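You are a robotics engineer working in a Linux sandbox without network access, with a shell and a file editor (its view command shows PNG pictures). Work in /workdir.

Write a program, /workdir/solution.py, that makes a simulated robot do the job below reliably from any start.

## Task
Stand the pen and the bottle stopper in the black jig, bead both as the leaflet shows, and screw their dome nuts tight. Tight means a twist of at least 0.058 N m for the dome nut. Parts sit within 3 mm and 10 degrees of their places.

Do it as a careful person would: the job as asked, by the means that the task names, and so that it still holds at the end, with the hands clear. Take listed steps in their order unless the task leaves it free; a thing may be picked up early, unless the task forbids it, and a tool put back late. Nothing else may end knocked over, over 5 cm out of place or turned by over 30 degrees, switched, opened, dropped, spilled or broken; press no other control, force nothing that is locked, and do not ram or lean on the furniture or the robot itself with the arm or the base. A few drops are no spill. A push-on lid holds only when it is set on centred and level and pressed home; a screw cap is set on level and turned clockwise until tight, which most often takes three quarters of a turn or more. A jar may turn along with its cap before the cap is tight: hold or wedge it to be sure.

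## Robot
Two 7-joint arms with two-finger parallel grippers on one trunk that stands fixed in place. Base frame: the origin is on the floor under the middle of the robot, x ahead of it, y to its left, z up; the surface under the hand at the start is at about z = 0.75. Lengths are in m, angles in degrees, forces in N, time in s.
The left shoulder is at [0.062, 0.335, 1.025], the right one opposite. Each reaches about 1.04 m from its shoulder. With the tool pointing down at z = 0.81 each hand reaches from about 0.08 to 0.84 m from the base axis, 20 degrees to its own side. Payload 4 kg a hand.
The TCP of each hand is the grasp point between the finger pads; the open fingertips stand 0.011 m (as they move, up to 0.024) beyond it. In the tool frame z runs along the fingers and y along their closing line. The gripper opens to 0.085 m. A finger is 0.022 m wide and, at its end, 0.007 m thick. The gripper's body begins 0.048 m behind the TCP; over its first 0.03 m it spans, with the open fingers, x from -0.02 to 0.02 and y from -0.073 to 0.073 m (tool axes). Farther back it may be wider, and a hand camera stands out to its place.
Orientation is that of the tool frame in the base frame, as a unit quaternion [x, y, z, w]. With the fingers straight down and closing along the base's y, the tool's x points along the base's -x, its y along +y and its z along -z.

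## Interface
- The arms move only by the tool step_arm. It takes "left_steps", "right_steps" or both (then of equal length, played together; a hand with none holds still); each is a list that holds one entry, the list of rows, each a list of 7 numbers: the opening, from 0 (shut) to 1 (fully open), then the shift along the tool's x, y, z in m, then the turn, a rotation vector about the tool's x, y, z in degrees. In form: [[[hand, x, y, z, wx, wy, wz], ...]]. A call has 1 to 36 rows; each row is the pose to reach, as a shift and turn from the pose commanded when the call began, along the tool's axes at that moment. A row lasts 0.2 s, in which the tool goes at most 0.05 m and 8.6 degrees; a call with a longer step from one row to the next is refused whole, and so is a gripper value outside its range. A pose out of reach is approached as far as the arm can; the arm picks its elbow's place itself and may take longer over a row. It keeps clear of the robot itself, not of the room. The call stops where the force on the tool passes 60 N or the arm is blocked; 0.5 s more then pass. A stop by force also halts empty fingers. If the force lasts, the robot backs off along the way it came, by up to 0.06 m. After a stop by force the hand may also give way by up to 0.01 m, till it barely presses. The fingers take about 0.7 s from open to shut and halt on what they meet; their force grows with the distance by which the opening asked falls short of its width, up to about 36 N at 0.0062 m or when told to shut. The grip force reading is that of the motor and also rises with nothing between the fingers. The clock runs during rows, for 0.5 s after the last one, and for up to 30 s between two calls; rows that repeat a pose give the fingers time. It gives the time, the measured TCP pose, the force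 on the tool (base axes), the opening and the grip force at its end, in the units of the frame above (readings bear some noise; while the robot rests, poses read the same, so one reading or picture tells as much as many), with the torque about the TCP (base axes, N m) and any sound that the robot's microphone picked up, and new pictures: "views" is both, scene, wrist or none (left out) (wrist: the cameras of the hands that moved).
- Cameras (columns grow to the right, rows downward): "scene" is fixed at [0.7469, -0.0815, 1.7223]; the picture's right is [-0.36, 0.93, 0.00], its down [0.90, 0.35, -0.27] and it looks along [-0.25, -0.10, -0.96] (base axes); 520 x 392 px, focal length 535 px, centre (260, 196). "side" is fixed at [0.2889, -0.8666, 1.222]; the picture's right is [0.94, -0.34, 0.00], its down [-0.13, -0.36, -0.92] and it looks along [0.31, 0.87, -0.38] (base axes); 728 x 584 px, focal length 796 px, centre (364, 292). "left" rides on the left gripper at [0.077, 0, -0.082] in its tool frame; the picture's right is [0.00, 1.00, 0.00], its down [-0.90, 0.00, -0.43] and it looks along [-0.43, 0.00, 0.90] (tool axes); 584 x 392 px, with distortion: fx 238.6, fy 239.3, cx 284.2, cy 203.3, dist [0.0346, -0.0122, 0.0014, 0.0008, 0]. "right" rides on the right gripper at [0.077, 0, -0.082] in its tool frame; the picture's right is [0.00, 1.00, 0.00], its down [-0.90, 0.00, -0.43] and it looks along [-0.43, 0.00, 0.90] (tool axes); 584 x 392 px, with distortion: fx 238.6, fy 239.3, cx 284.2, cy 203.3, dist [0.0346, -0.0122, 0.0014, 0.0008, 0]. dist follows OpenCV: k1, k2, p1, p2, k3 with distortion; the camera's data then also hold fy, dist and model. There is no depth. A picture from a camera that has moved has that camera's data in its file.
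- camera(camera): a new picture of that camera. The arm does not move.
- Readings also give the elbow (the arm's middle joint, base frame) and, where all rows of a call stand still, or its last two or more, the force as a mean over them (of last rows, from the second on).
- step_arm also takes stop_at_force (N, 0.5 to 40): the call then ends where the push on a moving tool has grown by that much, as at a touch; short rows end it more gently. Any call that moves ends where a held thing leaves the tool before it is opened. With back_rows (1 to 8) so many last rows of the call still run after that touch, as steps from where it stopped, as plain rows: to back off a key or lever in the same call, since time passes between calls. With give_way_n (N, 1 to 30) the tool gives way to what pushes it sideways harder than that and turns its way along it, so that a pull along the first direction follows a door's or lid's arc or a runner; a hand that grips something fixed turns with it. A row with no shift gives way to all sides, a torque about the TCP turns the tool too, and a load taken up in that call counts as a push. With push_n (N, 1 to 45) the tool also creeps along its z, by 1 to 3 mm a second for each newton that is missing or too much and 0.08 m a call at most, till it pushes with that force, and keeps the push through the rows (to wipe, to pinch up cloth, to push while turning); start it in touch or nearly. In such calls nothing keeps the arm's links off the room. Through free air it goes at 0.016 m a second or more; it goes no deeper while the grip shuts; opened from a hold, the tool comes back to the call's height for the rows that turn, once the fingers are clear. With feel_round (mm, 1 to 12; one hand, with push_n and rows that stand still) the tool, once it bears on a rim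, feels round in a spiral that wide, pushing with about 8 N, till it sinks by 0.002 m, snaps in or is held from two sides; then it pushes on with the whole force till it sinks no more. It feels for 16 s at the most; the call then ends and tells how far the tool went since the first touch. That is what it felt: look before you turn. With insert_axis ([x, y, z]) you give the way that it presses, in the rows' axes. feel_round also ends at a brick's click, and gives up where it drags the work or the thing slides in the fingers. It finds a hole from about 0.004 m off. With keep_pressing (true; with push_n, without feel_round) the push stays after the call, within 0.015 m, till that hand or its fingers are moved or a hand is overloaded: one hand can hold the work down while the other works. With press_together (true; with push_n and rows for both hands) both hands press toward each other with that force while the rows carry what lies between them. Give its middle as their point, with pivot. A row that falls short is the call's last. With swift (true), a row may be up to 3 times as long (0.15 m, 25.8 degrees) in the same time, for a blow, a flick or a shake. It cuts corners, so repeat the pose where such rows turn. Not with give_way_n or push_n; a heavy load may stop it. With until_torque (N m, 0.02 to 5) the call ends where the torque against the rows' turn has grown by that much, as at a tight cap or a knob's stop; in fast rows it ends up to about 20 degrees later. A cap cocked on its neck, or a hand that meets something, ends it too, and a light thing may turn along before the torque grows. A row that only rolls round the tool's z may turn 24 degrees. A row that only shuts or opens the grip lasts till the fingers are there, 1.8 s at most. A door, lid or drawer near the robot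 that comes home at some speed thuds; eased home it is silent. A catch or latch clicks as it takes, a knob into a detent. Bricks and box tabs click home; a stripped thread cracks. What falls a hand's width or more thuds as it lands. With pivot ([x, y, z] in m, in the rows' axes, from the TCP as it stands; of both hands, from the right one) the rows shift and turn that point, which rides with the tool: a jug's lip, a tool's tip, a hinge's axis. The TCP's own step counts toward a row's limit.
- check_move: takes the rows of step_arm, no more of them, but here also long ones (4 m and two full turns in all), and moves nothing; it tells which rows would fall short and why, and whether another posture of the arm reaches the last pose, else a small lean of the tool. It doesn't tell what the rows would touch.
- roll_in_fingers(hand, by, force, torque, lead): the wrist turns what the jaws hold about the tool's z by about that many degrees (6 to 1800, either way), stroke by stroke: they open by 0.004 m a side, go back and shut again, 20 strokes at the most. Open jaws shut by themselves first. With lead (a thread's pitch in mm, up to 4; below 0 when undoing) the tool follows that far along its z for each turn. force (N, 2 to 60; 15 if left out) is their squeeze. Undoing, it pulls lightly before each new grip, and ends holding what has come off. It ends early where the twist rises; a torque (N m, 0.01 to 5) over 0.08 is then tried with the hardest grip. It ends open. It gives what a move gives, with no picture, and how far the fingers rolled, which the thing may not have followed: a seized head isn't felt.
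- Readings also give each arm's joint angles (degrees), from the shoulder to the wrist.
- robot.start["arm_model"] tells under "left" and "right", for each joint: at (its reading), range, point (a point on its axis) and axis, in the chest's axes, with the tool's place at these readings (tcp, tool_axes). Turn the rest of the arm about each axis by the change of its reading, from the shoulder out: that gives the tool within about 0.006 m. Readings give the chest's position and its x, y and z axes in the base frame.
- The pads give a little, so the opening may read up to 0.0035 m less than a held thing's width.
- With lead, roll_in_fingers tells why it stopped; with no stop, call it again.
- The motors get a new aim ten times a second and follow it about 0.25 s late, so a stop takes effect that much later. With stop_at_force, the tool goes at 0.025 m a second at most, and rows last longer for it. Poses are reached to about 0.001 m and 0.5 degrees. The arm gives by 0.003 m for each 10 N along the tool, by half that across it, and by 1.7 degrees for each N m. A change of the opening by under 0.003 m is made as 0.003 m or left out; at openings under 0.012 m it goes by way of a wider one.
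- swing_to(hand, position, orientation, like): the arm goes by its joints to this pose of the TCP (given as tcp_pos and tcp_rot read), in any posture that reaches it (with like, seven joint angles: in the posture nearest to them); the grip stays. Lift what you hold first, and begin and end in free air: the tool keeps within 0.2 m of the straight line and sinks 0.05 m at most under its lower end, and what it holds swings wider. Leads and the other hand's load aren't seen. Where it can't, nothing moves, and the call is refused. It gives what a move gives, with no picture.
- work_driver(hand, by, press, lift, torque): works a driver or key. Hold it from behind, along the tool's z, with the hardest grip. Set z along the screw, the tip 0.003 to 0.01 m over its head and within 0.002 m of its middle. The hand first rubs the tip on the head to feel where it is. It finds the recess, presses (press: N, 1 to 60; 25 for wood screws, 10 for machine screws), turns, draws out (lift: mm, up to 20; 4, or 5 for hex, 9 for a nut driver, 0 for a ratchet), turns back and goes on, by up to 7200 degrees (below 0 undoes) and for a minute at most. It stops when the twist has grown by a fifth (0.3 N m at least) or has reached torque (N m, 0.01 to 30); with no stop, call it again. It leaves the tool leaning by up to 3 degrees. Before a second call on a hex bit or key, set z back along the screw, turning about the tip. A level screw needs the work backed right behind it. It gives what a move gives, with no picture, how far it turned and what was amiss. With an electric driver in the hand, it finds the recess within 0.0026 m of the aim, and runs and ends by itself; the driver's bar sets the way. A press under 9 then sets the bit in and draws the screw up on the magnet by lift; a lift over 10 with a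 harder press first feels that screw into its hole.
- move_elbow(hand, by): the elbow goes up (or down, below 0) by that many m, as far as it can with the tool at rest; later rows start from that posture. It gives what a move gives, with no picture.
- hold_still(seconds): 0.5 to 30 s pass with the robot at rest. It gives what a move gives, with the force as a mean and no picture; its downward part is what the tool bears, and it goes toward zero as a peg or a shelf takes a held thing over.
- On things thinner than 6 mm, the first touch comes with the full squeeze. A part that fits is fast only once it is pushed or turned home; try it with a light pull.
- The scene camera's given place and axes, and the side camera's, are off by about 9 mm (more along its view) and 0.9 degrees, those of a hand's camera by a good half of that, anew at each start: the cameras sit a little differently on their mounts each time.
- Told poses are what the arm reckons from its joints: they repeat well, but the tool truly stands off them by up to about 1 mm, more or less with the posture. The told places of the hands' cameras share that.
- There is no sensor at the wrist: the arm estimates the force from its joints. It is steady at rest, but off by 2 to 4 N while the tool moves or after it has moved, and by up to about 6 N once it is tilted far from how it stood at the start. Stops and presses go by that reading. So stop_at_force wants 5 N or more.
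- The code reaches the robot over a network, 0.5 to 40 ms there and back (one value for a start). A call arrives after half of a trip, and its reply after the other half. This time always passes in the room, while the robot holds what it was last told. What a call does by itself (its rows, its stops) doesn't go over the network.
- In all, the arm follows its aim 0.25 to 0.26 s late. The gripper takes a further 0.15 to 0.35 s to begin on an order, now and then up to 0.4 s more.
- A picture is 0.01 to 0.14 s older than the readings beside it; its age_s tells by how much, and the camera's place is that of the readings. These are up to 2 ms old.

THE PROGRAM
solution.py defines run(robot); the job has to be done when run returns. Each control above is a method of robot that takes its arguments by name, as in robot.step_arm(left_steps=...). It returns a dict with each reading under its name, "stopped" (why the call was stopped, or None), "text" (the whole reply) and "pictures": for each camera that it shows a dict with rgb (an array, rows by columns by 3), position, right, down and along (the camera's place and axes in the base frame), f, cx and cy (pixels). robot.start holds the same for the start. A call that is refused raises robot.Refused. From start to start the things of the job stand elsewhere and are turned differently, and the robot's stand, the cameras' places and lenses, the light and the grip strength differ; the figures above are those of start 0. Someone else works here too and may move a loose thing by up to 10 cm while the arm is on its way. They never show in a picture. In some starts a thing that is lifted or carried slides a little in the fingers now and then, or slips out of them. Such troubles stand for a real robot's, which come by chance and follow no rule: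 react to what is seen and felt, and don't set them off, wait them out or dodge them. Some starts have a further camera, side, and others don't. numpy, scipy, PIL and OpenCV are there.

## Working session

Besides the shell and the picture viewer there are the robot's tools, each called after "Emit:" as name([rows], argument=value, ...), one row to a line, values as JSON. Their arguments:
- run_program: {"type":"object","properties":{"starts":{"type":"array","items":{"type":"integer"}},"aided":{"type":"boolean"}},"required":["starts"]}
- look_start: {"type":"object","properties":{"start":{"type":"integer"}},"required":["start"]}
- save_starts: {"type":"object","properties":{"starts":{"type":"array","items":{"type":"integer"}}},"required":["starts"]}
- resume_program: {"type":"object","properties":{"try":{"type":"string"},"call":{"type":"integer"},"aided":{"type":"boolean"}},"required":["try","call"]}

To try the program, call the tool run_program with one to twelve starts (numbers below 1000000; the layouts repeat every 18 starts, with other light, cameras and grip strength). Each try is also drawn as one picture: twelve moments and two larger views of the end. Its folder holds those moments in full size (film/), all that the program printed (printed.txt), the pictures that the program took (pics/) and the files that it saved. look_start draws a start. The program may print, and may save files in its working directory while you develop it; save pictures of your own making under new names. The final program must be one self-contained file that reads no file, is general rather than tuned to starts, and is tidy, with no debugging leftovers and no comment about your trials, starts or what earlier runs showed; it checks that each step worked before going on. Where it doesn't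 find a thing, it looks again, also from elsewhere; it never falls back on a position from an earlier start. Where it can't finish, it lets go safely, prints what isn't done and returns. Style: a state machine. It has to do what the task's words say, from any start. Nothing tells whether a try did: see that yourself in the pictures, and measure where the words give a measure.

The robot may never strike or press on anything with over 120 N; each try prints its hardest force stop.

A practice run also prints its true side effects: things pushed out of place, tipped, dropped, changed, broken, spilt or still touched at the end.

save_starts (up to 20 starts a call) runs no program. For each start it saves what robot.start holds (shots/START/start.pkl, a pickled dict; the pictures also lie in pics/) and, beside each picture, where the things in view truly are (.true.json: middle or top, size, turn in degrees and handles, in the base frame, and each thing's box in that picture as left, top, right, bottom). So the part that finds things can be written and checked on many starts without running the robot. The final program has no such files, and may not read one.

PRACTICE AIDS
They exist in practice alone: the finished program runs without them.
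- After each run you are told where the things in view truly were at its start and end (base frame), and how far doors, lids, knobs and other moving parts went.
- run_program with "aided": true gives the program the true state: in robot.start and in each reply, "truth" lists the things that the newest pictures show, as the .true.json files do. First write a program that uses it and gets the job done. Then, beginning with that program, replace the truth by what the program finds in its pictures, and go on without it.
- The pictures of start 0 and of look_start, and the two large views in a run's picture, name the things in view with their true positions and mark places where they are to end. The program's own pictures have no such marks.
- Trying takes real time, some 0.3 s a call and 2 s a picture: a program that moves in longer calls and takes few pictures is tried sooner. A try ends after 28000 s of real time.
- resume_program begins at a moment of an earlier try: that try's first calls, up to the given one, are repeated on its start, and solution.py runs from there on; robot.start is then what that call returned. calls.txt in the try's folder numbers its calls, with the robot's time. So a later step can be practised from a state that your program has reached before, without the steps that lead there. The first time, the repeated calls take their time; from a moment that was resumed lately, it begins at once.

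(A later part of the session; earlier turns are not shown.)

```bash
cd /workdir && ls && ls src dev && wc -l src/*.py && diff -r src src_030 | head -400
```

```text
__pycache__
dev
pics
runs
shots
solution.py
src
src_021
src_028
src_030
src_old
start0
v
dev:
build.sh
calib.pkl
calib2.pkl
calls.py
cam.py
e1.py
e2.py
e3.py
e4.py
e5.py
e6.py
e7.py
e8.py
e9.py
ed.py
exp1.py
exp2.py
exp3.py
job0.py
kin.py
last.py
lib0.py
lib1.py
lib2.py
mc.py
mc2.py
mc3.py
mock.py
mont.py
moved.py
plan.py
show.py
stat.py
t1.py
t10.py
t11.py
t12.py
t13.py
t14.py
t15.py
t16.py
t17.py
t18.py
t19.py
t2.py
t20.py
t21.py
t22.py
t23.py
t24.py
t25.py
t26.py
t27.py
t28.py
t29.py
t3.py
t30.py
t31.py
t32.py
t33.py
t34.py
t4.py
t5.py
t6.py
t7.py
t8.py
t9.py
v0.py
v1.py
wrap.py

src:
a_base.py
b_arm.py
c_vision.py
d_job.py
  293 src/a_base.py
  341 src/b_arm.py
  546 src/c_vision.py
  633 src/d_job.py
 1813 total
diff -r src/a_base.py src_030/a_base.py
79,80d78
<     holds: tuple      # distances from the point at which it may be taken from the bare mat
<     droop: float      # degrees by which its point hangs down there
85,88c83,84
<     "pen": Socket(side=0.042, radius=0.014, bore=0.0056, top=MAT + 0.054, foot=MAT + 0.010, seat=MAT + 0.095,
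<                   grasp=0.0365, bite=0.010, rests=(0.025, 0.073), holds=(0.042, 0.049, 0.056), droop=0, squeeze=0),
<     "stopper": Socket(side=-0.042, radius=0.018, bore=0.010, top=MAT + 0.0595, foot=MAT + 0.014, seat=MAT + 0.071,
<                       grasp=0.0485, bite=0.013, rests=(0.036, 0.103), holds=(0.053, 0.057), droop=7, squeeze=0.021),
---
>     "pen": Socket(0.042, 0.014, 0.0056, MAT + 0.054, MAT + 0.010, MAT + 0.095, 0.0365, 0.010, (0.025, 0.073), 0.0),
>     "stopper": Socket(-0.042, 0.018, 0.010, MAT + 0.0595, MAT + 0.014, MAT + 0.071, 0.0485, 0.013, (0.036, 0.103), 0.021),
diff -r src/b_arm.py src_030/b_arm.py
227,244d226
<     @property
<     def fallen(self):
<         """Whether it is a pen or stopper that lies on the bare mat."""
<         return self.kind in LEAFLET and self.base[2] < RESTED - 0.003
< 
<     @cached_property
<     def rests(self):
<         """Upright cylinders (x, y, radius, top) that cover the rests under a pen or stopper."""
<         across = np.cross(self.axis, EZ) * self.shape.width / 5
<         return [(*(self.base + self.axis * s + across * k)[:2], 0.005, RESTED + 0.003)
<                 for s, k in product(SOCKETS[self.kind].rests, range(-2, 3))]
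< 
<     def lying(self, fallen):
<         """The same pen or stopper as it would lie there on the bare mat, or else on rests."""
<         level = replace(self, base=at(self.base, MAT + self.shape.width / 2 if fallen else RESTED), axis=unit(flat(self.axis)))
<         collar = level.base + level.axis * self.shape.pieces[2][0][0] * MM
<         return level.pivoted(collar, np.cross(level.axis, EZ), SOCKETS[self.kind].droop * fallen)
< 
314c296
<         self.rested = {}      # the pen and the stopper as they were first seen, on their rests
---
>         self.rests = {}
320a303,315
>     def note_rests(self, thing):
>         """A pen or stopper that lies level and high shows where its rests are."""
>         if thing.kind not in self.rests and abs(thing.middle[2] - RESTED) < MM:
>             across = np.cross(thing.axis, EZ) * thing.shape.width / 5
>             self.rests[thing.kind] = [(*(thing.base + thing.axis * s + across * k)[:2], 0.005, RESTED + 0.003)
>                                       for s, k in product(SOCKETS[thing.kind].rests, range(-2, 3))]
> 
>     def ground(self, points):
>         """Height of the plate, the mat or the table under the points."""
>         def over(frame, half):
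>             return (np.abs(frame.local(points)[..., :2]) < half).all(-1)
>         return np.select([over(self.jig, PLATE), over(self.tray, TRAY)], [PLATE_TOP, MAT], TABLE)
> 
325c320,323
<         return columns + [column for thing in self.rested.values() for column in thing.rests]
---
>         return columns + [column for rest in self.rests.values() for column in rest]
> 
>     def clearance(self, poses, opening, without=(), load=None):
>         """The least gap between a hand at these poses, with its load, and what stands about.
327,329c325,327
<     def clearance(self, poses, opening, without=()):
<         """The least gap between a hand at these poses and what stands about. The fingertips may touch the mat."""
<         balls = hand_balls(opening)
---
>         The fingertips and the load may touch down.
>         """
>         balls = np.vstack([hand_balls(opening), load.balls()]) if load else hand_balls(opening)
331c329
<         heights, radii, soft = centres[:, 2], np.tile(balls[:, 3], len(poses)), np.tile(balls[:, 2] > -0.025, len(poses))
---
>         radii, soft = np.tile(balls[:, 3], len(poses)), np.tile(balls[:, 2] > -0.025, len(poses))
333,337c331,333
<             return (heights - radii).min() - MAT - 0.07
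<         on_tray, on_jig = self.tray.local(centres)[:, :2], self.jig.local(centres)[:, :2]
<         backdrop = TRAY[0] + np.minimum(0.41 * (heights - TABLE), 0.085) - on_tray[:, 0]
<         ground = heights - np.where((np.abs(on_tray) < TRAY).all(1), MAT, TABLE) + 0.02 * soft
<         plate = np.maximum((np.abs(on_jig) - PLATE).max(1), heights - PLATE_TOP)
---
>             return (centres[:, 2] - radii).min() - MAT - 0.07
>         backdrop = TRAY[0] + np.minimum(0.41 * (centres[:, 2] - TABLE), 0.085) - self.tray.local(centres)[:, 0]
>         ground = centres[:, 2] - self.ground(centres) + 0.02 * soft
339c335
<         aside, above = np.hypot(centres[:, 0] - x, centres[:, 1] - y) - radius, heights - top
---
>         aside, above = np.hypot(centres[:, 0] - x, centres[:, 1] - y) - radius, centres[:, 2] - top
341c337
<         return (np.vstack([backdrop, ground, plate, gaps]) - radii).min()
---
>         return (np.vstack([backdrop, ground, gaps]) - radii).min()
diff -r src/c_vision.py src_030/c_vision.py
338,340c338,346
< def identify(view, spot, mat):
<     """The standing bead or nut that best accounts for what shows at a spot; or None."""
<     colour = bead_tint(view, Thing("white", at(spot, MAT)), mat)
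---
> def resting(kind, middle, ground, axis):
>     shape = SHAPES[kind]
>     height = shape.length / 2 if axis[2] else shape.width / 2
>     return Thing(kind, at(middle, ground + height) - axis * shape.length / 2, axis)
> 
> 
> def identify(view, spot, ground, mat, axes):
>     """The bead or nut, with one of these axes, that best accounts for what shows at a spot; or None."""
>     colour = bead_tint(view, resting("white", spot, ground, EZ), mat)
342c348
<     for kind in BEADS:
---
>     for kind, axis in product(BEADS, axes):
344c350
<             thing = Thing(kind, at(spot, MAT))
---
>             thing = resting(kind, spot, ground, axis)
365c371
<     things = [identify(view, spot, mat) for spot in spots]
---
>     things = [identify(view, spot, MAT, mat, [EZ]) for spot in spots]
376,391c382
< def barrel_spots(view, kind, bench, mat):
<     """The middles of patches, off the jig, that have the colour and about the size of a pen's or stopper's barrel."""
<     view = view.covered(solid.cloud for solid in jig_solids(view, bench.jig, bench.posts.values()))
<     grid = level_grid(bench.tray, np.add(TRAY, 0.02), RESTED, MM)
<     error = tint_error(tint(sample(view.colour, view.project(grid)), mat), kind)
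<     (first, radius), (last, _) = SHAPES[kind].pieces[1]
<     spots = []
<     for tolerance in (0.9, 0.5):
<         labels, _ = ndimage.label(ndimage.binary_opening((error < tolerance) & view.shows(grid), np.ones((4, 4))))
<         sizes = np.bincount(labels.ravel())[1:] / ((last - first) * 2 * radius)
<         patches = [grid[labels == label].mean(0) for label in 1 + np.flatnonzero(np.abs(np.log(sizes)) < 0.9)]
<         spots += [patch for patch in patches if all(np.linalg.norm(patch - spot) > 0.005 for spot in spots)]
<     return spots
< 
< 
< def find_lying(view, kind, bench):
---
> def find_lying(view, kind, tray):
393,399c384,394
<     mat, rested, found = mat_colour(view, bench.tray), bench.rested.get(kind), []
<     for spot, heading in product(barrel_spots(view, kind, bench, mat), range(0, 360, 10)):
<         fallen = rested is not None and np.linalg.norm(spot - barrel(rested)) > 0.015
<         thing = Thing(kind, spot, turn(EZ, heading) @ EX).lying(fallen)
<         thing = thing.moved(view.on_level(view.project(spot), barrel(thing)[2]) - barrel(thing))
<         shift, thing.score = fit([view], lambda view: part_solids(view, thing), [EX, EY], 0.008, 3, refine=False)
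<         found.append(thing.moved([*shift, 0]))
---
>     grid, mat = level_grid(tray, np.add(TRAY, 0.06), RESTED, MM), mat_colour(view, tray)
>     alike = (tint_error(tint(sample(view.colour, view.project(grid)), mat), kind) < 0.9) & view.shows(grid)
>     labels, _ = ndimage.label(ndimage.binary_opening(alike, np.ones((4, 4))))
>     (first, radius), (last, _) = SHAPES[kind].pieces[1]
>     found = []
>     for label in 1 + np.flatnonzero(np.abs(np.log(np.bincount(labels.ravel())[1:] / ((last - first) * 2 * radius))) < 0.9):
>         for heading in range(0, 360, 10):
>             thing = Thing(kind, np.zeros(3), turn(EZ, heading) @ EX)
>             thing = thing.moved(grid[labels == label].mean(0) - barrel(thing))
>             shift, thing.score = fit([view], lambda view: part_solids(view, thing), [EX, EY], 0.008, 3, refine=False)
>             found.append(thing.moved([*shift, 0]))
405,411c400,405
< def laid(views, former, tray):
<     """A pen or stopper as two views show it near its former place, on its rests or down on the mat; or None."""
<     found = [refine_long(views, former.lying(fallen), [EX, EY], [EZ], reach)
<              for fallen, reach in product((False, True), (0.004, 0.009))]
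<     found = [thing for thing in found
<              if thing.score > 1.2 and all(coloured(view, thing, mat_colour(view, tray)) for view in views)]
<     return max(found, key=lambda thing: thing.score + 0.3 * (thing.fallen == former.fallen), default=None)
---
> def laid(views, thing, tray):
>     """A pen or stopper as two views show it, on its rests or down on the mat; or None."""
>     guesses = (replace(thing, base=at(thing.base, height)) for height in (RESTED, MAT + thing.shape.width / 2))
>     found = [refine_long(views, guess, [EX, EY], [EZ], reach) for guess, reach in product(guesses, (0.004, 0.009))]
>     found = [thing for thing in found if all(coloured(view, thing, mat_colour(view, tray)) for view in views)]
>     return max((thing for thing in found if thing.score > 1.2), key=lambda thing: thing.score, default=None)
diff -r src/d_job.py src_030/d_job.py
57c57
<     @cached_property
---
>     @property
63c63
<         return self.held.shape.width + 0.008 if self.thing.fallen else opening_for(self.held.kind)
---
>         return opening_for(self.held.kind)
83,88c83
< def pinching(spot, back, heading, tilt):
<     """The pose in which the fingers' lowest edge is just over the mat, so far behind a spot."""
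<     return Pose.putting(CORNER, at(spot, MAT + 0.0012) - turn(EZ, heading) @ EX * back, lean(heading, tilt))
< 
< 
< def grasp_poses(arm, thing):
---
> def grasp_poses(arm, thing, ground):
90,91c85
<     socket = SOCKETS.get(thing.kind)
<     if thing.kind in BEADS:
---
>     if thing.upright:
94,112c88,97
<             yield 0.02 * (tilt - 20) + 0.001 * abs(swerve), pinching(thing.base, 0.005, heading, tilt)
<     elif thing.fallen:
<         for tilt, way, hold in product((10, 20, 0), (1, -1), socket.holds):
<             yield 0.004 * abs(tilt - 10), pinching(thing.base + thing.axis * hold, 0.009, bearing(way * thing.axis), tilt)
<     else:
<         for tilt, roll in product((45, 40, 50, 35), either_way(3, 6, 9, 12, 15)):
<             spot = thing.base + thing.axis * (socket.grasp + 2 * PAD * np.cos(np.radians(tilt)))
<             rolled = turn(thing.axis, roll)
<             bite = min(socket.bite, RESTED - MAT - 0.0012 - opening_for(thing.kind) / 2 * abs(np.sin(np.radians(roll))))
<             R = rolled @ lean(bearing(-thing.axis), tilt)
<             yield 0.004 * abs(tilt - 45) + 0.01 * abs(roll), Pose.putting(CORNER, spot - rolled @ EZ * bite, R)
< 
< 
< def lay_ways(bench, arm, held, post):
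<     """Paths: high over the rests, just over them, and with the held part on them."""
<     rested, way = bench.rested[post.name], np.sign(held.axis[0])
<     down = Pose.putting(held.base, rested.base, lean(bearing(way * rested.axis), 0) @ align(held.axis, way * EX))
<     path = [down.moved(EZ * 0.022), down]
<     yield 0, bench.clearance(path, held.shape.width + 0.008) + 0.004, [arm.high(path[0]), *path]
---
>             corner = thing.base - turn(EZ, heading) @ EX * 0.005 + EZ * 0.0012
>             yield 0.02 * (tilt - 20) + 0.001 * abs(swerve), Pose.putting(CORNER, corner, lean(heading, tilt))
>         return
>     socket = SOCKETS[thing.kind]
>     for tilt, roll in product((45, 40, 50, 35), either_way(3, 6, 9, 12, 15)):
>         spot = thing.base + thing.axis * (socket.grasp + 2 * PAD * np.cos(np.radians(tilt)))
>         rolled = turn(thing.axis, roll)
>         bite = min(socket.bite, spot[2] - ground - 0.0012 - opening_for(thing.kind) / 2 * abs(np.sin(np.radians(roll))))
>         R = rolled @ lean(bearing(-thing.axis), tilt)
>         yield 0.004 * abs(tilt - 45) + 0.01 * abs(roll), Pose.putting(CORNER, spot - rolled @ EZ * bite, R)
184d168
<     LAY = "lay"
298,302c282,283
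<                 found = filter(None, (find_lying(view, post.name, bench) for view in views))
<                 thing = max(found, key=lambda thing: thing.score, default=None)
<                 if thing and thing.score > 1.0:
<                     bench.loose.append(thing)
<                     bench.rested.setdefault(post.name, thing)
---
>                 found = filter(None, (find_lying(view, post.name, bench.tray) for view in views))
>                 bench.loose += sorted((thing for thing in found if thing.score > 1.0), key=lambda thing: -thing.score)[:1]
327c308
<         ways = thread_ways if grasp.held.kind in BEADS else lay_ways if grasp.thing.fallen else stand_ways
---
>         ways = stand_ways if grasp.held.kind in LEAFLET else thread_ways
335c316
<             for cost, pose in grasp_poses(arm, thing):
---
>             for cost, pose in grasp_poses(arm, thing, self.bench.ground(thing.middle)):
340,341c321
<                     on_rests = thing.kind in LEAFLET and not thing.fallen
<                     options.append((cost + errand + 0.05 * arm.waiting, gap + 0.004 * on_rests, grasp))
---
>                     options.append((cost + errand + 0.05 * arm.waiting, gap + 0.004 * (thing.kind in LEAFLET), grasp))
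362a343
>             bench.note_rests(things[0] if things else former)
389c370
<         return State.THREAD if grasp.held.kind in BEADS else State.LAY if grasp.thing.fallen else State.STAND
---
>         return State.THREAD if grasp.held.kind in BEADS else State.STAND
396,407d376
< 
<     def lay(self):
<         """Lay a part that was taken from the bare mat back on its rests, where the fingers can get round it."""
<         arm = self.grasp.arm
<         above, over, down = first_way(arm, self.ways(self.grasp), "the rests")
<         arm.travel([above, over], [down])
<         self.check_load()
<         arm.settle(over)
<         arm.feel(down)
<         self.release()
<         self.bench.loose.append(self.bench.rested[self.post.name])
<         return State.CHOOSE
```

```bash
cd /workdir && cat src/a_base.py src/b_arm.py
```

```text
"""Stand the pen and the bottle stopper in the jig, bead them as the leaflet shows and screw on their dome nuts."""
from collections import Counter
from contextlib import suppress
from copy import copy
from dataclasses import dataclass, field, replace
from enum import Enum
from functools import cached_property
from itertools import product

import cv2
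import numpy as np
from scipy import ndimage
from scipy.optimize import least_squares
from scipy.spatial.transform import Rotation

MM = 0.001
EX, EY, EZ = np.eye(3)

# ---------------------------------------------------------------- the job and the shapes of its things

TABLE = 0.750                 # height of the table top
MAT = TABLE + 0.026           # height of the mat in the tray
TRAY = (0.110, 0.250)         # half the tray's depth and width
PLATE = (0.030, 0.075)        # half the depth and width of the jig's plate
PLATE_TOP = MAT + 0.010
RESTED = MAT + 0.018          # height of the axis of a pen or stopper that lies on its rests
CRUISE = MAT + 0.222          # at this height a hand and its load clear all that stands in the jig

LEAFLET = {"pen": ("pink", "gold", "white", "gold", "purple", "silver", "nut"),
           "stopper": ("silver", "teal", "gold", "blue", "gold", "yellow", "nut")}
TIGHT = 0.075                 # twist asked for at a dome nut, N m
PITCH = 0.7                   # of the rods' thread, mm


@dataclass(frozen=True)
class Shape:
    """A solid of revolution, made of convex pieces; each is a row of (place along the axis, radius) in mm."""
    pieces: tuple
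    bore: float = 0.0         # radius of its hole
    capped: bool = False      # the hole is open at the foot alone

    @property
    def length(self):
        return self.pieces[-1][-1][0] * MM

    @property
    def width(self):
        return 2 * max(r for piece in self.pieces for _, r in piece) * MM


ROUND = Shape((tuple((7.5 + s, np.sqrt(9.4 ** 2 - s * s)) for s in np.linspace(-7.5, 7.5, 11)),), 2.3)
FACETED = Shape((((0, 5.3), (4, 8.3), (10, 8.3), (14, 5.3)),), 2.3)
SPACER = Shape((((0, 6), (1, 6.9), (7, 6.9), (8, 6)),), 2.3)
NUT = Shape((((0, 7.5), (9.5, 7.5), (12, 7), (14.5, 5.5), (16.3, 3.2), (17, 0.5)),), 2.4, True)
PEN = Shape((((0, 1), (14, 5.5)), ((14, 5.5), (79, 5.5)), ((79, 5.5), (85, 5.5)), ((85, 2), (160, 2))))
STOPPER = Shape((((0, 2), (25, 9.5)), ((25, 9.5), (44, 9.5)), ((44, 12.5), (57, 12.5)), ((57, 2), (132, 2))))
SHAPES = {"pink": ROUND, "teal": ROUND, "purple": ROUND, "yellow": ROUND, "white": FACETED, "blue": FACETED,
          "gold": SPACER, "silver": SPACER, "nut": NUT, "pen": PEN, "stopper": STOPPER}
BEADS = [kind for kind in SHAPES if kind not in LEAFLET]
# The colour of each part against that of the mat: the logarithms of brightness, red over green and blue over green.
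TINTS = {"pink": (-0.14, 0.61, 0.39), "teal": (-0.27, -0.84, 0.15), "purple": (-0.23, 0.37, 0.93),
         "yellow": (-0.10, 0.08, -0.95), "white": (0.38, -0.08, 0.10), "blue": (-0.22, -0.38, 0.69),
         "gold": (-0.24, 0.14, -0.70), "silver": (0.05, -0.05, 0.08), "nut": (0.09, -0.03, 0.06),
         "pen": (0.25, 0.30, 0.33), "stopper": (-0.80, -0.05, 0.06)}


@dataclass(frozen=True)
class Socket:
    """How a pen or stopper is taken and how it stands in the jig."""
    side: float       # the socket's place along the plate
    radius: float
    bore: float
    top: float        # height of the socket's rim
    foot: float       # height of the standing part's point
    seat: float       # height at which the first bead rests
    grasp: float      # distance from the point to the foremost edge of the fingers
    bite: float       # how far the fingers reach under the lying part's axis
    rests: tuple      # distances from the point to the rests on which the part lies at first
    holds: tuple      # distances from the point at which it may be taken from the bare mat
    droop: float      # degrees by which its point hangs down there
    squeeze: float    # the opening asked for to hold the standing part against turning


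SOCKETS = {
    "pen": Socket(side=0.042, radius=0.014, bore=0.0056, top=MAT + 0.054, foot=MAT + 0.010, seat=MAT + 0.095,
                  grasp=0.0365, bite=0.010, rests=(0.025, 0.073), holds=(0.042, 0.049, 0.056), droop=0, squeeze=0),
    "stopper": Socket(side=-0.042, radius=0.018, bore=0.010, top=MAT + 0.0595, foot=MAT + 0.014, seat=MAT + 0.071,
                      grasp=0.0485, bite=0.013, rests=(0.036, 0.103), holds=(0.053, 0.057), droop=7, squeeze=0.021),
}
HOLD = MAT + 0.074            # height at which a standing part is held against turning

# ---------------------------------------------------------------- geometry


def unit(v):
    v = np.asarray(v, float)
    return v / np.linalg.norm(v)


def flat(v):
    return np.array([v[0], v[1], 0.0])


def at(point, height):
    return np.array([point[0], point[1], height])


def turn(axis, degrees):
    x, y, z = unit(axis)
    cross = np.array([[0, -z, y], [z, 0, -x], [-y, x, 0]])
    angle = np.radians(degrees)
    return np.eye(3) + np.sin(angle) * cross + (1 - np.cos(angle)) * cross @ cross


def rotvec(matrix):
    return Rotation.from_matrix(matrix).as_rotvec(degrees=True)


def bearing(v):
    return np.degrees(np.arctan2(v[1], v[0]))


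def angle_between(a, b):
    return np.degrees(np.arccos(np.clip(unit(a) @ unit(b), -1, 1)))


def align(a, b):
    """The least turn that takes direction a to direction b."""
    return turn(np.cross(a, b + np.array([1e-9, 2e-9, 4e-9])), angle_between(a, b))


def lean(heading, tilt):
    """Tool axes with the fingers down, tilted forward along the heading, and the camera on the far side."""
    return turn(EZ, heading) @ turn(EY, -tilt) @ np.diag([1.0, -1.0, -1.0])


@dataclass(frozen=True)
class Pose:
    p: np.ndarray
    R: np.ndarray

    @staticmethod
    def putting(point, place, R):
        """The pose with these axes that brings a point of the tool frame to a place."""
        return Pose(place - R @ point, R)

    def world(self, points):
        return np.asarray(points) @ self.R.T + self.p

    def local(self, points):
        return (np.asarray(points) - self.p) @ self.R

    def moved(self, shift):
        return Pose(self.p + shift, self.R)

    def raised_to(self, height):
        return Pose(at(self.p, height), self.R)

    def gap_to(self, other):
        """The distance and the angle to another pose."""
        return np.linalg.norm(other.p - self.p), np.linalg.norm(rotvec(self.R.T @ other.R))

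    def near(self, other, distance, degrees):
        return np.all(np.less(self.gap_to(other), (distance, degrees)))

    def towards(self, other, step, degrees=8.0):
        """Evenly spaced poses from this one, left out, to the other."""
        twist = rotvec(self.R.T @ other.R)
        count = int(np.ceil(max(np.linalg.norm(other.p - self.p) / step, np.linalg.norm(twist) / degrees, 1e-6)))
        return [Pose(self.p + (other.p - self.p) * k / count,
                     self.R @ Rotation.from_rotvec(twist * k / count, degrees=True).as_matrix())
                for k in range(1, count + 1)]


def trace(poses, step, degrees=8.0):
    return [pose for a, b in zip(poses, poses[1:]) for pose in a.towards(b, step, degrees)]


# ---------------------------------------------------------------- the arms

STROKE = 0.085                # the gripper's full opening
PAD = 0.011                   # half a finger's width
FINGERTIP = 0.0237            # how far the nearly shut fingers reach beyond the TCP
CORNER = np.array([-PAD, 0, FINGERTIP])  # the lowest edge of the fingers of a hand that leans forward


def hand_balls(opening):
    """Balls (x, y, z, radius) in the tool frame that stand for the hand."""
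    w = opening / 2
    half = [(x, w + 0.004, z, 0.005) for x in (-0.007, 0.007) for z in (0.019, 0.008, -0.004, -0.014)]
    half += [(x, w + 0.012, z, 0.009) for x in (-0.006, 0.006) for z in (-0.005, -0.022)]
    half += [(x, y, z, 0.012) for x in (-0.006, 0.006)
             for y, z in ((w + 0.022, -0.030), (0.044 + w / 2, -0.046), (0.050 + w / 3, -0.060), (0.056, -0.074))]
    half += [(0.011, 0.012 + w / 2, -0.052, 0.010), (-0.011, 0.012 + w / 2, -0.052, 0.010),
             (0, 0.016, -0.092, 0.030), (0.060, 0.025, -0.160, 0.025)]
    middle = [(0, 0, z, 0.044) for z in (-0.12, -0.16, -0.20, -0.25, -0.30)]
    middle += [(0.085, 0, -0.098, 0.027), (0.055, 0, -0.110, 0.015), (-0.050, 0, -0.120, 0.028)]
    return np.array(half + [(x, -y, z, r) for x, y, z, r in half] + middle)


class Chain:
    """Kinematics of one arm."""

    def __init__(self, start, name):
        model = start["arm_model"][name]
        axes, origin = np.array(start["chest axes"], float).T, np.array(start["chest position"], float)
        self.side = 1 if name == "left" else -1
        self.given, self.limits = np.array(model["at"], float), np.array(model["range"], float)
        self.points = np.array(model["point"]) @ axes.T + origin
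        self.axes = np.array([unit(axes @ a) for a in model["axis"]])
        self.tool = Pose(axes @ model["tcp"] + origin, axes @ np.array(model["tool_axes"]).T)
        self.upright, points, directions = self.forward(np.zeros(7))
        self.signs = np.sign(directions.sum(1))
        self.shoulder = points[1]
        self.links = np.diff([points[1, 2], points[3, 2], points[5, 2], self.upright.p[2]])

    def forward(self, joints):
        R, t, points, axes = np.eye(3), np.zeros(3), [], []
        for point, axis, angle in zip(self.points, self.axes, joints - self.given):
            points.append(R @ point + t)
            axes.append(R @ axis)
            M = turn(axis, angle)
            t, R = t + R @ (point - M @ point), R @ M
        return Pose(R @ self.tool.p + t, R @ self.tool.R), np.array(points), np.array(axes)

    def follow(self, pose, joints):
        """The joints with which the arm comes to a nearby pose, or None."""
        for _ in range(12):
            now, points, axes = self.forward(joints)
            error = np.r_[pose.p - now.p, np.radians(rotvec(pose.R @ now.R.T))]
            if np.abs(error).max() < 5e-4:
                return joints
            J = np.vstack([np.cross(axes, now.p - points).T, axes.T])
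            joints = joints + np.degrees(J.T @ np.linalg.solve(J @ J.T + 1e-5 * np.eye(6), error))
        return None

    def drawn_in(self, joints, distance):
        """The joints with the wrist, bent as before, so much farther back and up."""
        for _ in range(4):
            _, points, axes = self.forward(joints)
            J = np.cross(axes[:4], points[5] - points[:4]).T
            way = unit([-np.clip(10 * (points[5, 0] - 0.3), 0, 1.5), 0, 1]) * distance / 4
            joints = joints + np.r_[np.degrees(J.T @ np.linalg.solve(J @ J.T + 1e-3 * np.eye(3), way)), 0, 0, 0]
        return np.clip(joints, self.limits[:, 0] + 3, self.limits[:, 1] - 3)

    def wrist(self, pose):
        return pose.p - self.links[2] * pose.R[:, 2] - self.shoulder

    def slack(self, pose):
        """How far the wrist is from being too far from the shoulder, or too near it or the trunk."""
        wrist = self.wrist(pose)
        distance = np.linalg.norm(wrist)
        return min(self.links[0] + self.links[1] - 0.007 - distance, distance - 0.27, wrist[0] - 0.14)

    def posture(self, pose, swivel, flip):
        """Joints for a pose, with the elbow swivelled outward from upright and the wrist bent one way or the other."""
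        if self.slack(pose) < 0:
            return None
        wrist = self.wrist(pose)
        distance, line = np.linalg.norm(wrist), unit(wrist)
        along = (self.links[0] ** 2 - self.links[1] ** 2 + distance ** 2) / (2 * distance)
        out = turn(line, -self.side * swivel) @ unit(EZ - line * line[2])
        elbow = along * line + np.sqrt(self.links[0] ** 2 - along ** 2) * out
        joints = [bearing(elbow), angle_between(elbow, EZ)]
        M = turn(EZ, joints[0]) @ turn(EY, joints[1])
        forearm = M.T @ (wrist - elbow)
        joints += [bearing(forearm), angle_between(forearm, EZ)]
        W = (M @ turn(EZ, joints[2]) @ turn(EY, joints[3])).T @ pose.R @ self.upright.R.T
        joints += [bearing(flip * W[:, 2]), flip * angle_between(W[:, 2], EZ), bearing(flip * W[2] * [-1, 1, 1])]
        return self.follow(pose, np.array(joints) * self.signs)

    def swivel(self, joints):
        points = self.forward(joints)[1]
        line = unit(points[5] - points[1])
        up, elbow = unit(EZ - line * line[2]), points[3] - points[1]
        return -self.side * np.degrees(np.arctan2(elbow @ np.cross(line, up), elbow @ up))

    def margin(self, joints):
        """Degrees to spare before a joint's end, a straight wrist, or an elbow too far in or down."""
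        if joints is None:
            return -np.inf
        ends = np.minimum(joints - self.limits[:, 0], self.limits[:, 1] - joints)
        swivel = self.swivel(joints)
        return min(ends.min(), abs(joints[5]) - 5, swivel + 5, 85 - swivel)

    def course(self, joints, poses):
        """The joints along straight moves through the poses; None from where the arm can't follow."""
        for pose in trace([self.forward(joints)[0], *poses], 0.04):
            joints = None if joints is None else self.follow(pose, joints)
            yield joints

    def can_follow(self, joints, poses, margin):
        return all(self.margin(q) > margin for q in self.course(joints, poses))


class Trouble(Exception):
    """Something that keeps a step from being done."""


class Link:
    """The robot together with its latest readings."""

    def __init__(self, robot):
        self.robot, self.readings = robot, robot.start

    def call(self, control, **arguments):
        try:
            self.readings = getattr(self.robot, control)(**arguments)
        except self.robot.Refused as refusal:
            raise Trouble(f"{control} was refused: {refusal}") from refusal
        return self.readings

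    def picture(self, camera):
        return self.robot.camera(camera=camera)["pictures"][camera]


class Arm:
    """One arm with its gripper and camera."""

    MARGIN = 8.0

    def __init__(self, link, bench, name):
        self.link, self.bench, self.name, self.partner = link, bench, name, None
        self.chain = Chain(link.robot.start, name)
        self.opening = min(self.width, STROKE)
        picture = link.robot.start["pictures"][name]
        self.mount = Pose(camera_frame(picture, self.pose.p).local(picture["position"]), np.eye(3))
        self.home = Pose(at(self.chain.shoulder + [0.36, 0.065 * self.chain.side, 0], CRUISE + 0.05), lean(0, 20))

    def reading(self, key):
        return self.link.readings[f"{self.name}_{key}"]

    @property
    def pose(self):
        return Pose(np.array(self.reading("tcp_pos"), float), Rotation.from_quat(self.reading("tcp_rot")).as_matrix())

    @property
    def joints(self):
        return np.array(self.reading("joint angles"), float)

    @property
    def width(self):
        return self.reading("gripper_width")

    @property
    def waiting(self):
        return self.pose.near(self.home, 0.01, 5)

    def heading(self, place):
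        return bearing(place - self.chain.shoulder)

    def balls(self):
        """Centres and radii of balls that stand for the hand and the forearm."""
        hand, (elbow, wrist) = hand_balls(self.width), self.chain.forward(self.joints)[1][[3, 5]]
        return np.vstack([self.pose.world(hand[:, :3]), np.linspace(elbow, wrist, 7)]), np.r_[hand[:, 3], [0.05] * 7]

    def look(self, depth=np.inf):
        """A view that is blind where an arm, nearer than that depth, is in the way."""
        view = View(self.link.picture(self.name), self.mount, self.pose)
        eye = view.pose.p
        return view.covered(circle(centre, centre - eye, radius) for arm in (self, self.partner)
                            for centre, radius in zip(*arm.balls()) if np.linalg.norm(centre - eye) < depth)

    def play(self, rows, **options):
        """Run the rows; False if the arm was stopped."""
        rows = [[self.opening / STROKE, *map(float, row)] for row in rows]
        return not self.link.call("step_arm", **{f"{self.name}_steps": [rows]}, **options)["stopped"]

    def glide(self, poses, step, **options):
        """Go through the poses in straight lines; False if the arm was stopped on the way."""
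        ahead = trace([self.pose, *poses], step)
        while ahead:
            origin, rows = self.pose, []
            ahead[:1] = origin.towards(ahead[0], step + 0.002, 8.4)
            while ahead and len(rows) < 35 and (not rows or np.linalg.norm(rows[-1][3:]) < 165):
                pose = ahead.pop(0)
                rows.append(np.r_[origin.local(pose.p), rotvec(origin.R.T @ pose.R)])
            if not self.play(rows + rows[-1:], **options):
                return False
            if not self.pose.near(pose, 0.012, 4):
                raise Trouble(f"the {self.name} arm falls short of its aim")
        return True

    def move(self, *poses, step=0.045):
        if not self.glide(poses, step):
            raise Trouble(f"the {self.name} arm was stopped: {self.link.readings['stopped']}")

    def settle(self, *poses):
        """Move through the poses and take out what error is left at the last."""
        self.move(*poses, step=0.02)
        if not self.pose.near(poses[-1], 0.6 * MM, 1):
            self.move(poses[-1])

    def feel(self, pose, force=6):
        """Move gently towards the pose; True if something was touched on the way."""
        way = unit(pose.p - self.pose.p)
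        return not self.glide([pose], 0.002, stop_at_force=force) or (pose.p - self.pose.p) @ way > 1.2 * MM

    def grip(self, opening):
        self.opening = opening
        self.play([np.zeros(6)] * 2)
        return self.width

    def swing_ways(self, last):
        """Ways by the joints to a posture: drawn in more and more, with the wrist turned on the way, first or last."""
        first = self.joints
        for out, back in sorted(product((0, 0.08, 0.16), repeat=2), key=sum):
            a, b = self.chain.drawn_in(first, out), self.chain.drawn_in(last, back)
            if min(self.sweep_gap(first, a), self.sweep_gap(b, last)) > 0.01:
                for middle in ((a + b) / 2, np.r_[a[:4], b[4:]], np.r_[b[:4], a[4:]]):
                    if min(self.sweep_gap(a, middle), self.sweep_gap(middle, b)) > 0.04:
                        yield a, middle, b, last

    def swing(self, last):
        """Change to a posture with the hand kept clear; False if that can't be done."""
        for joints in next(self.swing_ways(last), ()):
            if np.abs(joints - self.joints).max() > 7:
                for like in np.linspace(self.joints, joints, 2 + int(np.abs(joints - self.joints).max() / 75))[1:]:
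                    self.swing_straight(like)
        return np.abs(last - self.joints).max() < 25 and self.pose.near(self.chain.forward(last)[0], 0.04, 10)

    def swing_straight(self, joints):
        pose, stopped = self.chain.forward(joints)[0], None
        with suppress(Trouble):
            stopped = self.link.call("swing_to", hand=self.name, position=pose.p.tolist(), like=joints.tolist(),
                                     orientation=Rotation.from_matrix(pose.R).as_quat().tolist())["stopped"]
        if stopped:
            raise Trouble(f"the {self.name} arm was stopped: {stopped}")

    def high(self, pose, height=CRUISE):
        """The pose lifted to a height, and drawn back as far as it takes to be within reach."""
        pose = pose.raised_to(max(height, pose.p[2]))
        back = -unit(flat(self.chain.wrist(pose)))
        for distance in np.arange(0, 0.25, 0.005):
            if self.chain.slack(pose.moved(back * distance)) > 0.002:
                return pose.moved(back * distance)
        return pose

    def postures(self, path):
        """Postures at the path's first pose from which the rest can be followed, the easiest first."""
        if min(map(self.chain.slack, path)) < 0:
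            return []
        found = []
        for swivel, flip in product((35, 50, 20, 65), (1, -1)):
            joints = self.chain.posture(path[0], swivel, flip)
            if self.chain.margin(joints) > self.MARGIN and self.chain.can_follow(joints, path[1:], self.MARGIN):
                margin = min(map(self.chain.margin, self.chain.course(joints, path[1:])))
                found.append((np.abs(joints - self.joints).max() / 10 - min(margin, 25), joints))
        return [joints for _, joints in sorted(found, key=lambda pair: pair[0])]

    def gap(self, poses):
        """The least gap between this hand, at these poses, and the bench or the other arm."""
        balls, (others, radii) = hand_balls(self.opening), self.partner.balls()
        gaps = [np.linalg.norm(pose.world(balls[:, :3])[:, None] - others, axis=2) - radii - balls[:, 3:] for pose in poses]
        return min(self.bench.clearance(poses, self.opening), np.min(gaps))

    def sweep_gap(self, first, last):
        return self.gap([self.chain.forward(joints)[0] for joints in np.linspace(first, last, 14)])

    def can_glide(self, lift, path):
        return (lift.gap_to(path[0])[1] < 140 and self.gap(trace([lift, path[0]], 0.03)) > 0.01
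                and self.chain.can_follow(self.joints, [lift, *path], self.MARGIN))

    def travel(self, route, onward=()):
        """Go through free air to the route's first pose and along it, in a posture fit for what follows as well."""
        path = [*route, *onward]
        for by_way_of_home in (False, True):
            if by_way_of_home:
                self.retire()
            lift = self.high(self.pose)
            if self.can_glide(lift, path):
                return self.move(lift, *route)
            self.rise()
            if any(self.swing(joints) for joints in self.postures(path)):
                return self.move(*route)
        raise Trouble(f"the {self.name} arm finds no way to its place")

    def rise(self):
        if self.pose.p[2] < CRUISE - 0.003:
            self.move(self.high(self.pose))

    def retire(self):
        """Go to the waiting place at the arm's own side."""
        if self.waiting:
            return
        if self.can_glide(self.high(self.pose), [self.home]):
            return self.move(self.high(self.pose), self.home)
        self.rise()
        if not any(self.swing(self.chain.posture(self.home, swivel, 1)) for swivel in (35, 50, 20)):
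            raise Trouble(f"the {self.name} arm can't get to its waiting place")


# ---------------------------------------------------------------- what is known of the bench


@dataclass(eq=False)
class Thing:
    """A part as it was seen: the middle of its foot or point, and the way its axis runs from there."""
    kind: str
    base: np.ndarray
    axis: np.ndarray = field(default_factory=lambda: EZ)
    score: float = 0.0

    @property
    def shape(self):
        return SHAPES[self.kind]

    @property
    def middle(self):
        return self.base + self.axis * self.shape.length / 2

    @property
    def end(self):
        return self.base + self.axis * self.shape.length

    @property
    def upright(self):
        return self.axis[2] > 0.95

    @property
    def fallen(self):
        """Whether it is a pen or stopper that lies on the bare mat."""
        return self.kind in LEAFLET and self.base[2] < RESTED - 0.003

    @cached_property
    def rests(self):
        """Upright cylinders (x, y, radius, top) that cover the rests under a pen or stopper."""
        across = np.cross(self.axis, EZ) * self.shape.width / 5
        return [(*(self.base + self.axis * s + across * k)[:2], 0.005, RESTED + 0.003)
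                for s, k in product(SOCKETS[self.kind].rests, range(-2, 3))]

    def lying(self, fallen):
        """The same pen or stopper as it would lie there on the bare mat, or else on rests."""
        level = replace(self, base=at(self.base, MAT + self.shape.width / 2 if fallen else RESTED), axis=unit(flat(self.axis)))
        collar = level.base + level.axis * self.shape.pieces[2][0][0] * MM
        return level.pivoted(collar, np.cross(level.axis, EZ), SOCKETS[self.kind].droop * fallen)

    def moved(self, shift):
        return replace(self, base=self.base + shift)

    def pivoted(self, centre, axis, degrees):
        R = turn(axis, degrees)
        return replace(self, base=centre + R @ (self.base - centre), axis=R @ self.axis)

    def inside(self, frame):
        """The same part, given in a frame."""
        return replace(self, base=frame.local(self.base), axis=self.axis @ frame.R)

    def outside(self, frame):
        return replace(self, base=frame.world(self.base), axis=frame.R @ self.axis)

    def balls(self):
        """Balls (x, y, z, radius) along its axis."""
        return np.array([(*(self.base + self.axis * s * MM), r * MM) for piece in self.shape.pieces
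                         for s, r in np.linspace(piece[0], piece[-1], 7)])

    def columns(self):
        """Upright cylinders (x, y, radius, top) that cover it."""
        if self.kind in BEADS:
            return [(*self.middle[:2], self.shape.width / 2, self.middle[2] + self.shape.width / 2)]
        return [(x, y, max(r, 0.005), z + r) for x, y, z, r in self.balls()]


@dataclass(eq=False)
class Post:
    """A socket of the jig and what stands in it."""
    name: str
    place: np.ndarray = None
    stands: bool = False
    beads: list = field(default_factory=list)
    tight: bool = False

    @property
    def socket(self):
        return SOCKETS[self.name]

    @property
    def tip(self):
        return self.socket.foot + SHAPES[self.name].length

    @property
    def seat(self):
        """Height at which the next bead comes to rest."""
        return self.socket.seat + sum(SHAPES[kind].length for kind in self.beads)

    @property
    def missing(self):
        """The parts that are still to be put here, in their order."""
        return [self.name] * (not self.stands) + list(LEAFLET[self.name][len(self.beads):])

    def columns(self):
        columns = [(self.socket.radius, self.socket.top)]
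        if self.stands:
            columns += [(SHAPES[self.name].width / 2 + MM, self.socket.seat), (0.004, self.tip)]
        if self.beads:
            columns += [(0.011, self.seat + 0.005)]
        return [(*self.place[:2], radius, top) for radius, top in columns]


class Bench:
    """The tray, the jig on it and the loose parts."""

    def __init__(self):
        self.tray = self.jig = None
        self.posts = {name: Post(name) for name in SOCKETS}
        self.loose = []
        self.rested = {}      # the pen and the stopper as they were first seen, on their rests

    def set_jig(self, frame):
        self.jig = frame
        for post in self.posts.values():
            post.place = frame.world([0, post.socket.side, 0])

    def columns(self, without=()):
        """Upright cylinders (x, y, radius, top) that cover all that stands about."""
        columns = [column for thing in [*self.posts.values(), *self.loose] if thing not in without
                   for column in thing.columns()]
        return columns + [column for thing in self.rested.values() for column in thing.rests]

    def clearance(self, poses, opening, without=()):
        """The least gap between a hand at these poses and what stands about. The fingertips may touch the mat."""
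        balls = hand_balls(opening)
        centres = np.concatenate([pose.world(balls[:, :3]) for pose in poses])
        heights, radii, soft = centres[:, 2], np.tile(balls[:, 3], len(poses)), np.tile(balls[:, 2] > -0.025, len(poses))
        if self.jig is None:
            return (heights - radii).min() - MAT - 0.07
        on_tray, on_jig = self.tray.local(centres)[:, :2], self.jig.local(centres)[:, :2]
        backdrop = TRAY[0] + np.minimum(0.41 * (heights - TABLE), 0.085) - on_tray[:, 0]
        ground = heights - np.where((np.abs(on_tray) < TRAY).all(1), MAT, TABLE) + 0.02 * soft
        plate = np.maximum((np.abs(on_jig) - PLATE).max(1), heights - PLATE_TOP)
        x, y, radius, top = np.array(self.columns(without)).reshape(-1, 4, 1).swapaxes(0, 1)
        aside, above = np.hypot(centres[:, 0] - x, centres[:, 1] - y) - radius, heights - top
        gaps = np.hypot(np.maximum(aside, 0), np.maximum(above, 0)) + np.minimum(np.maximum(aside, above), 0)
        return (np.vstack([backdrop, ground, plate, gaps]) - radii).min()
```

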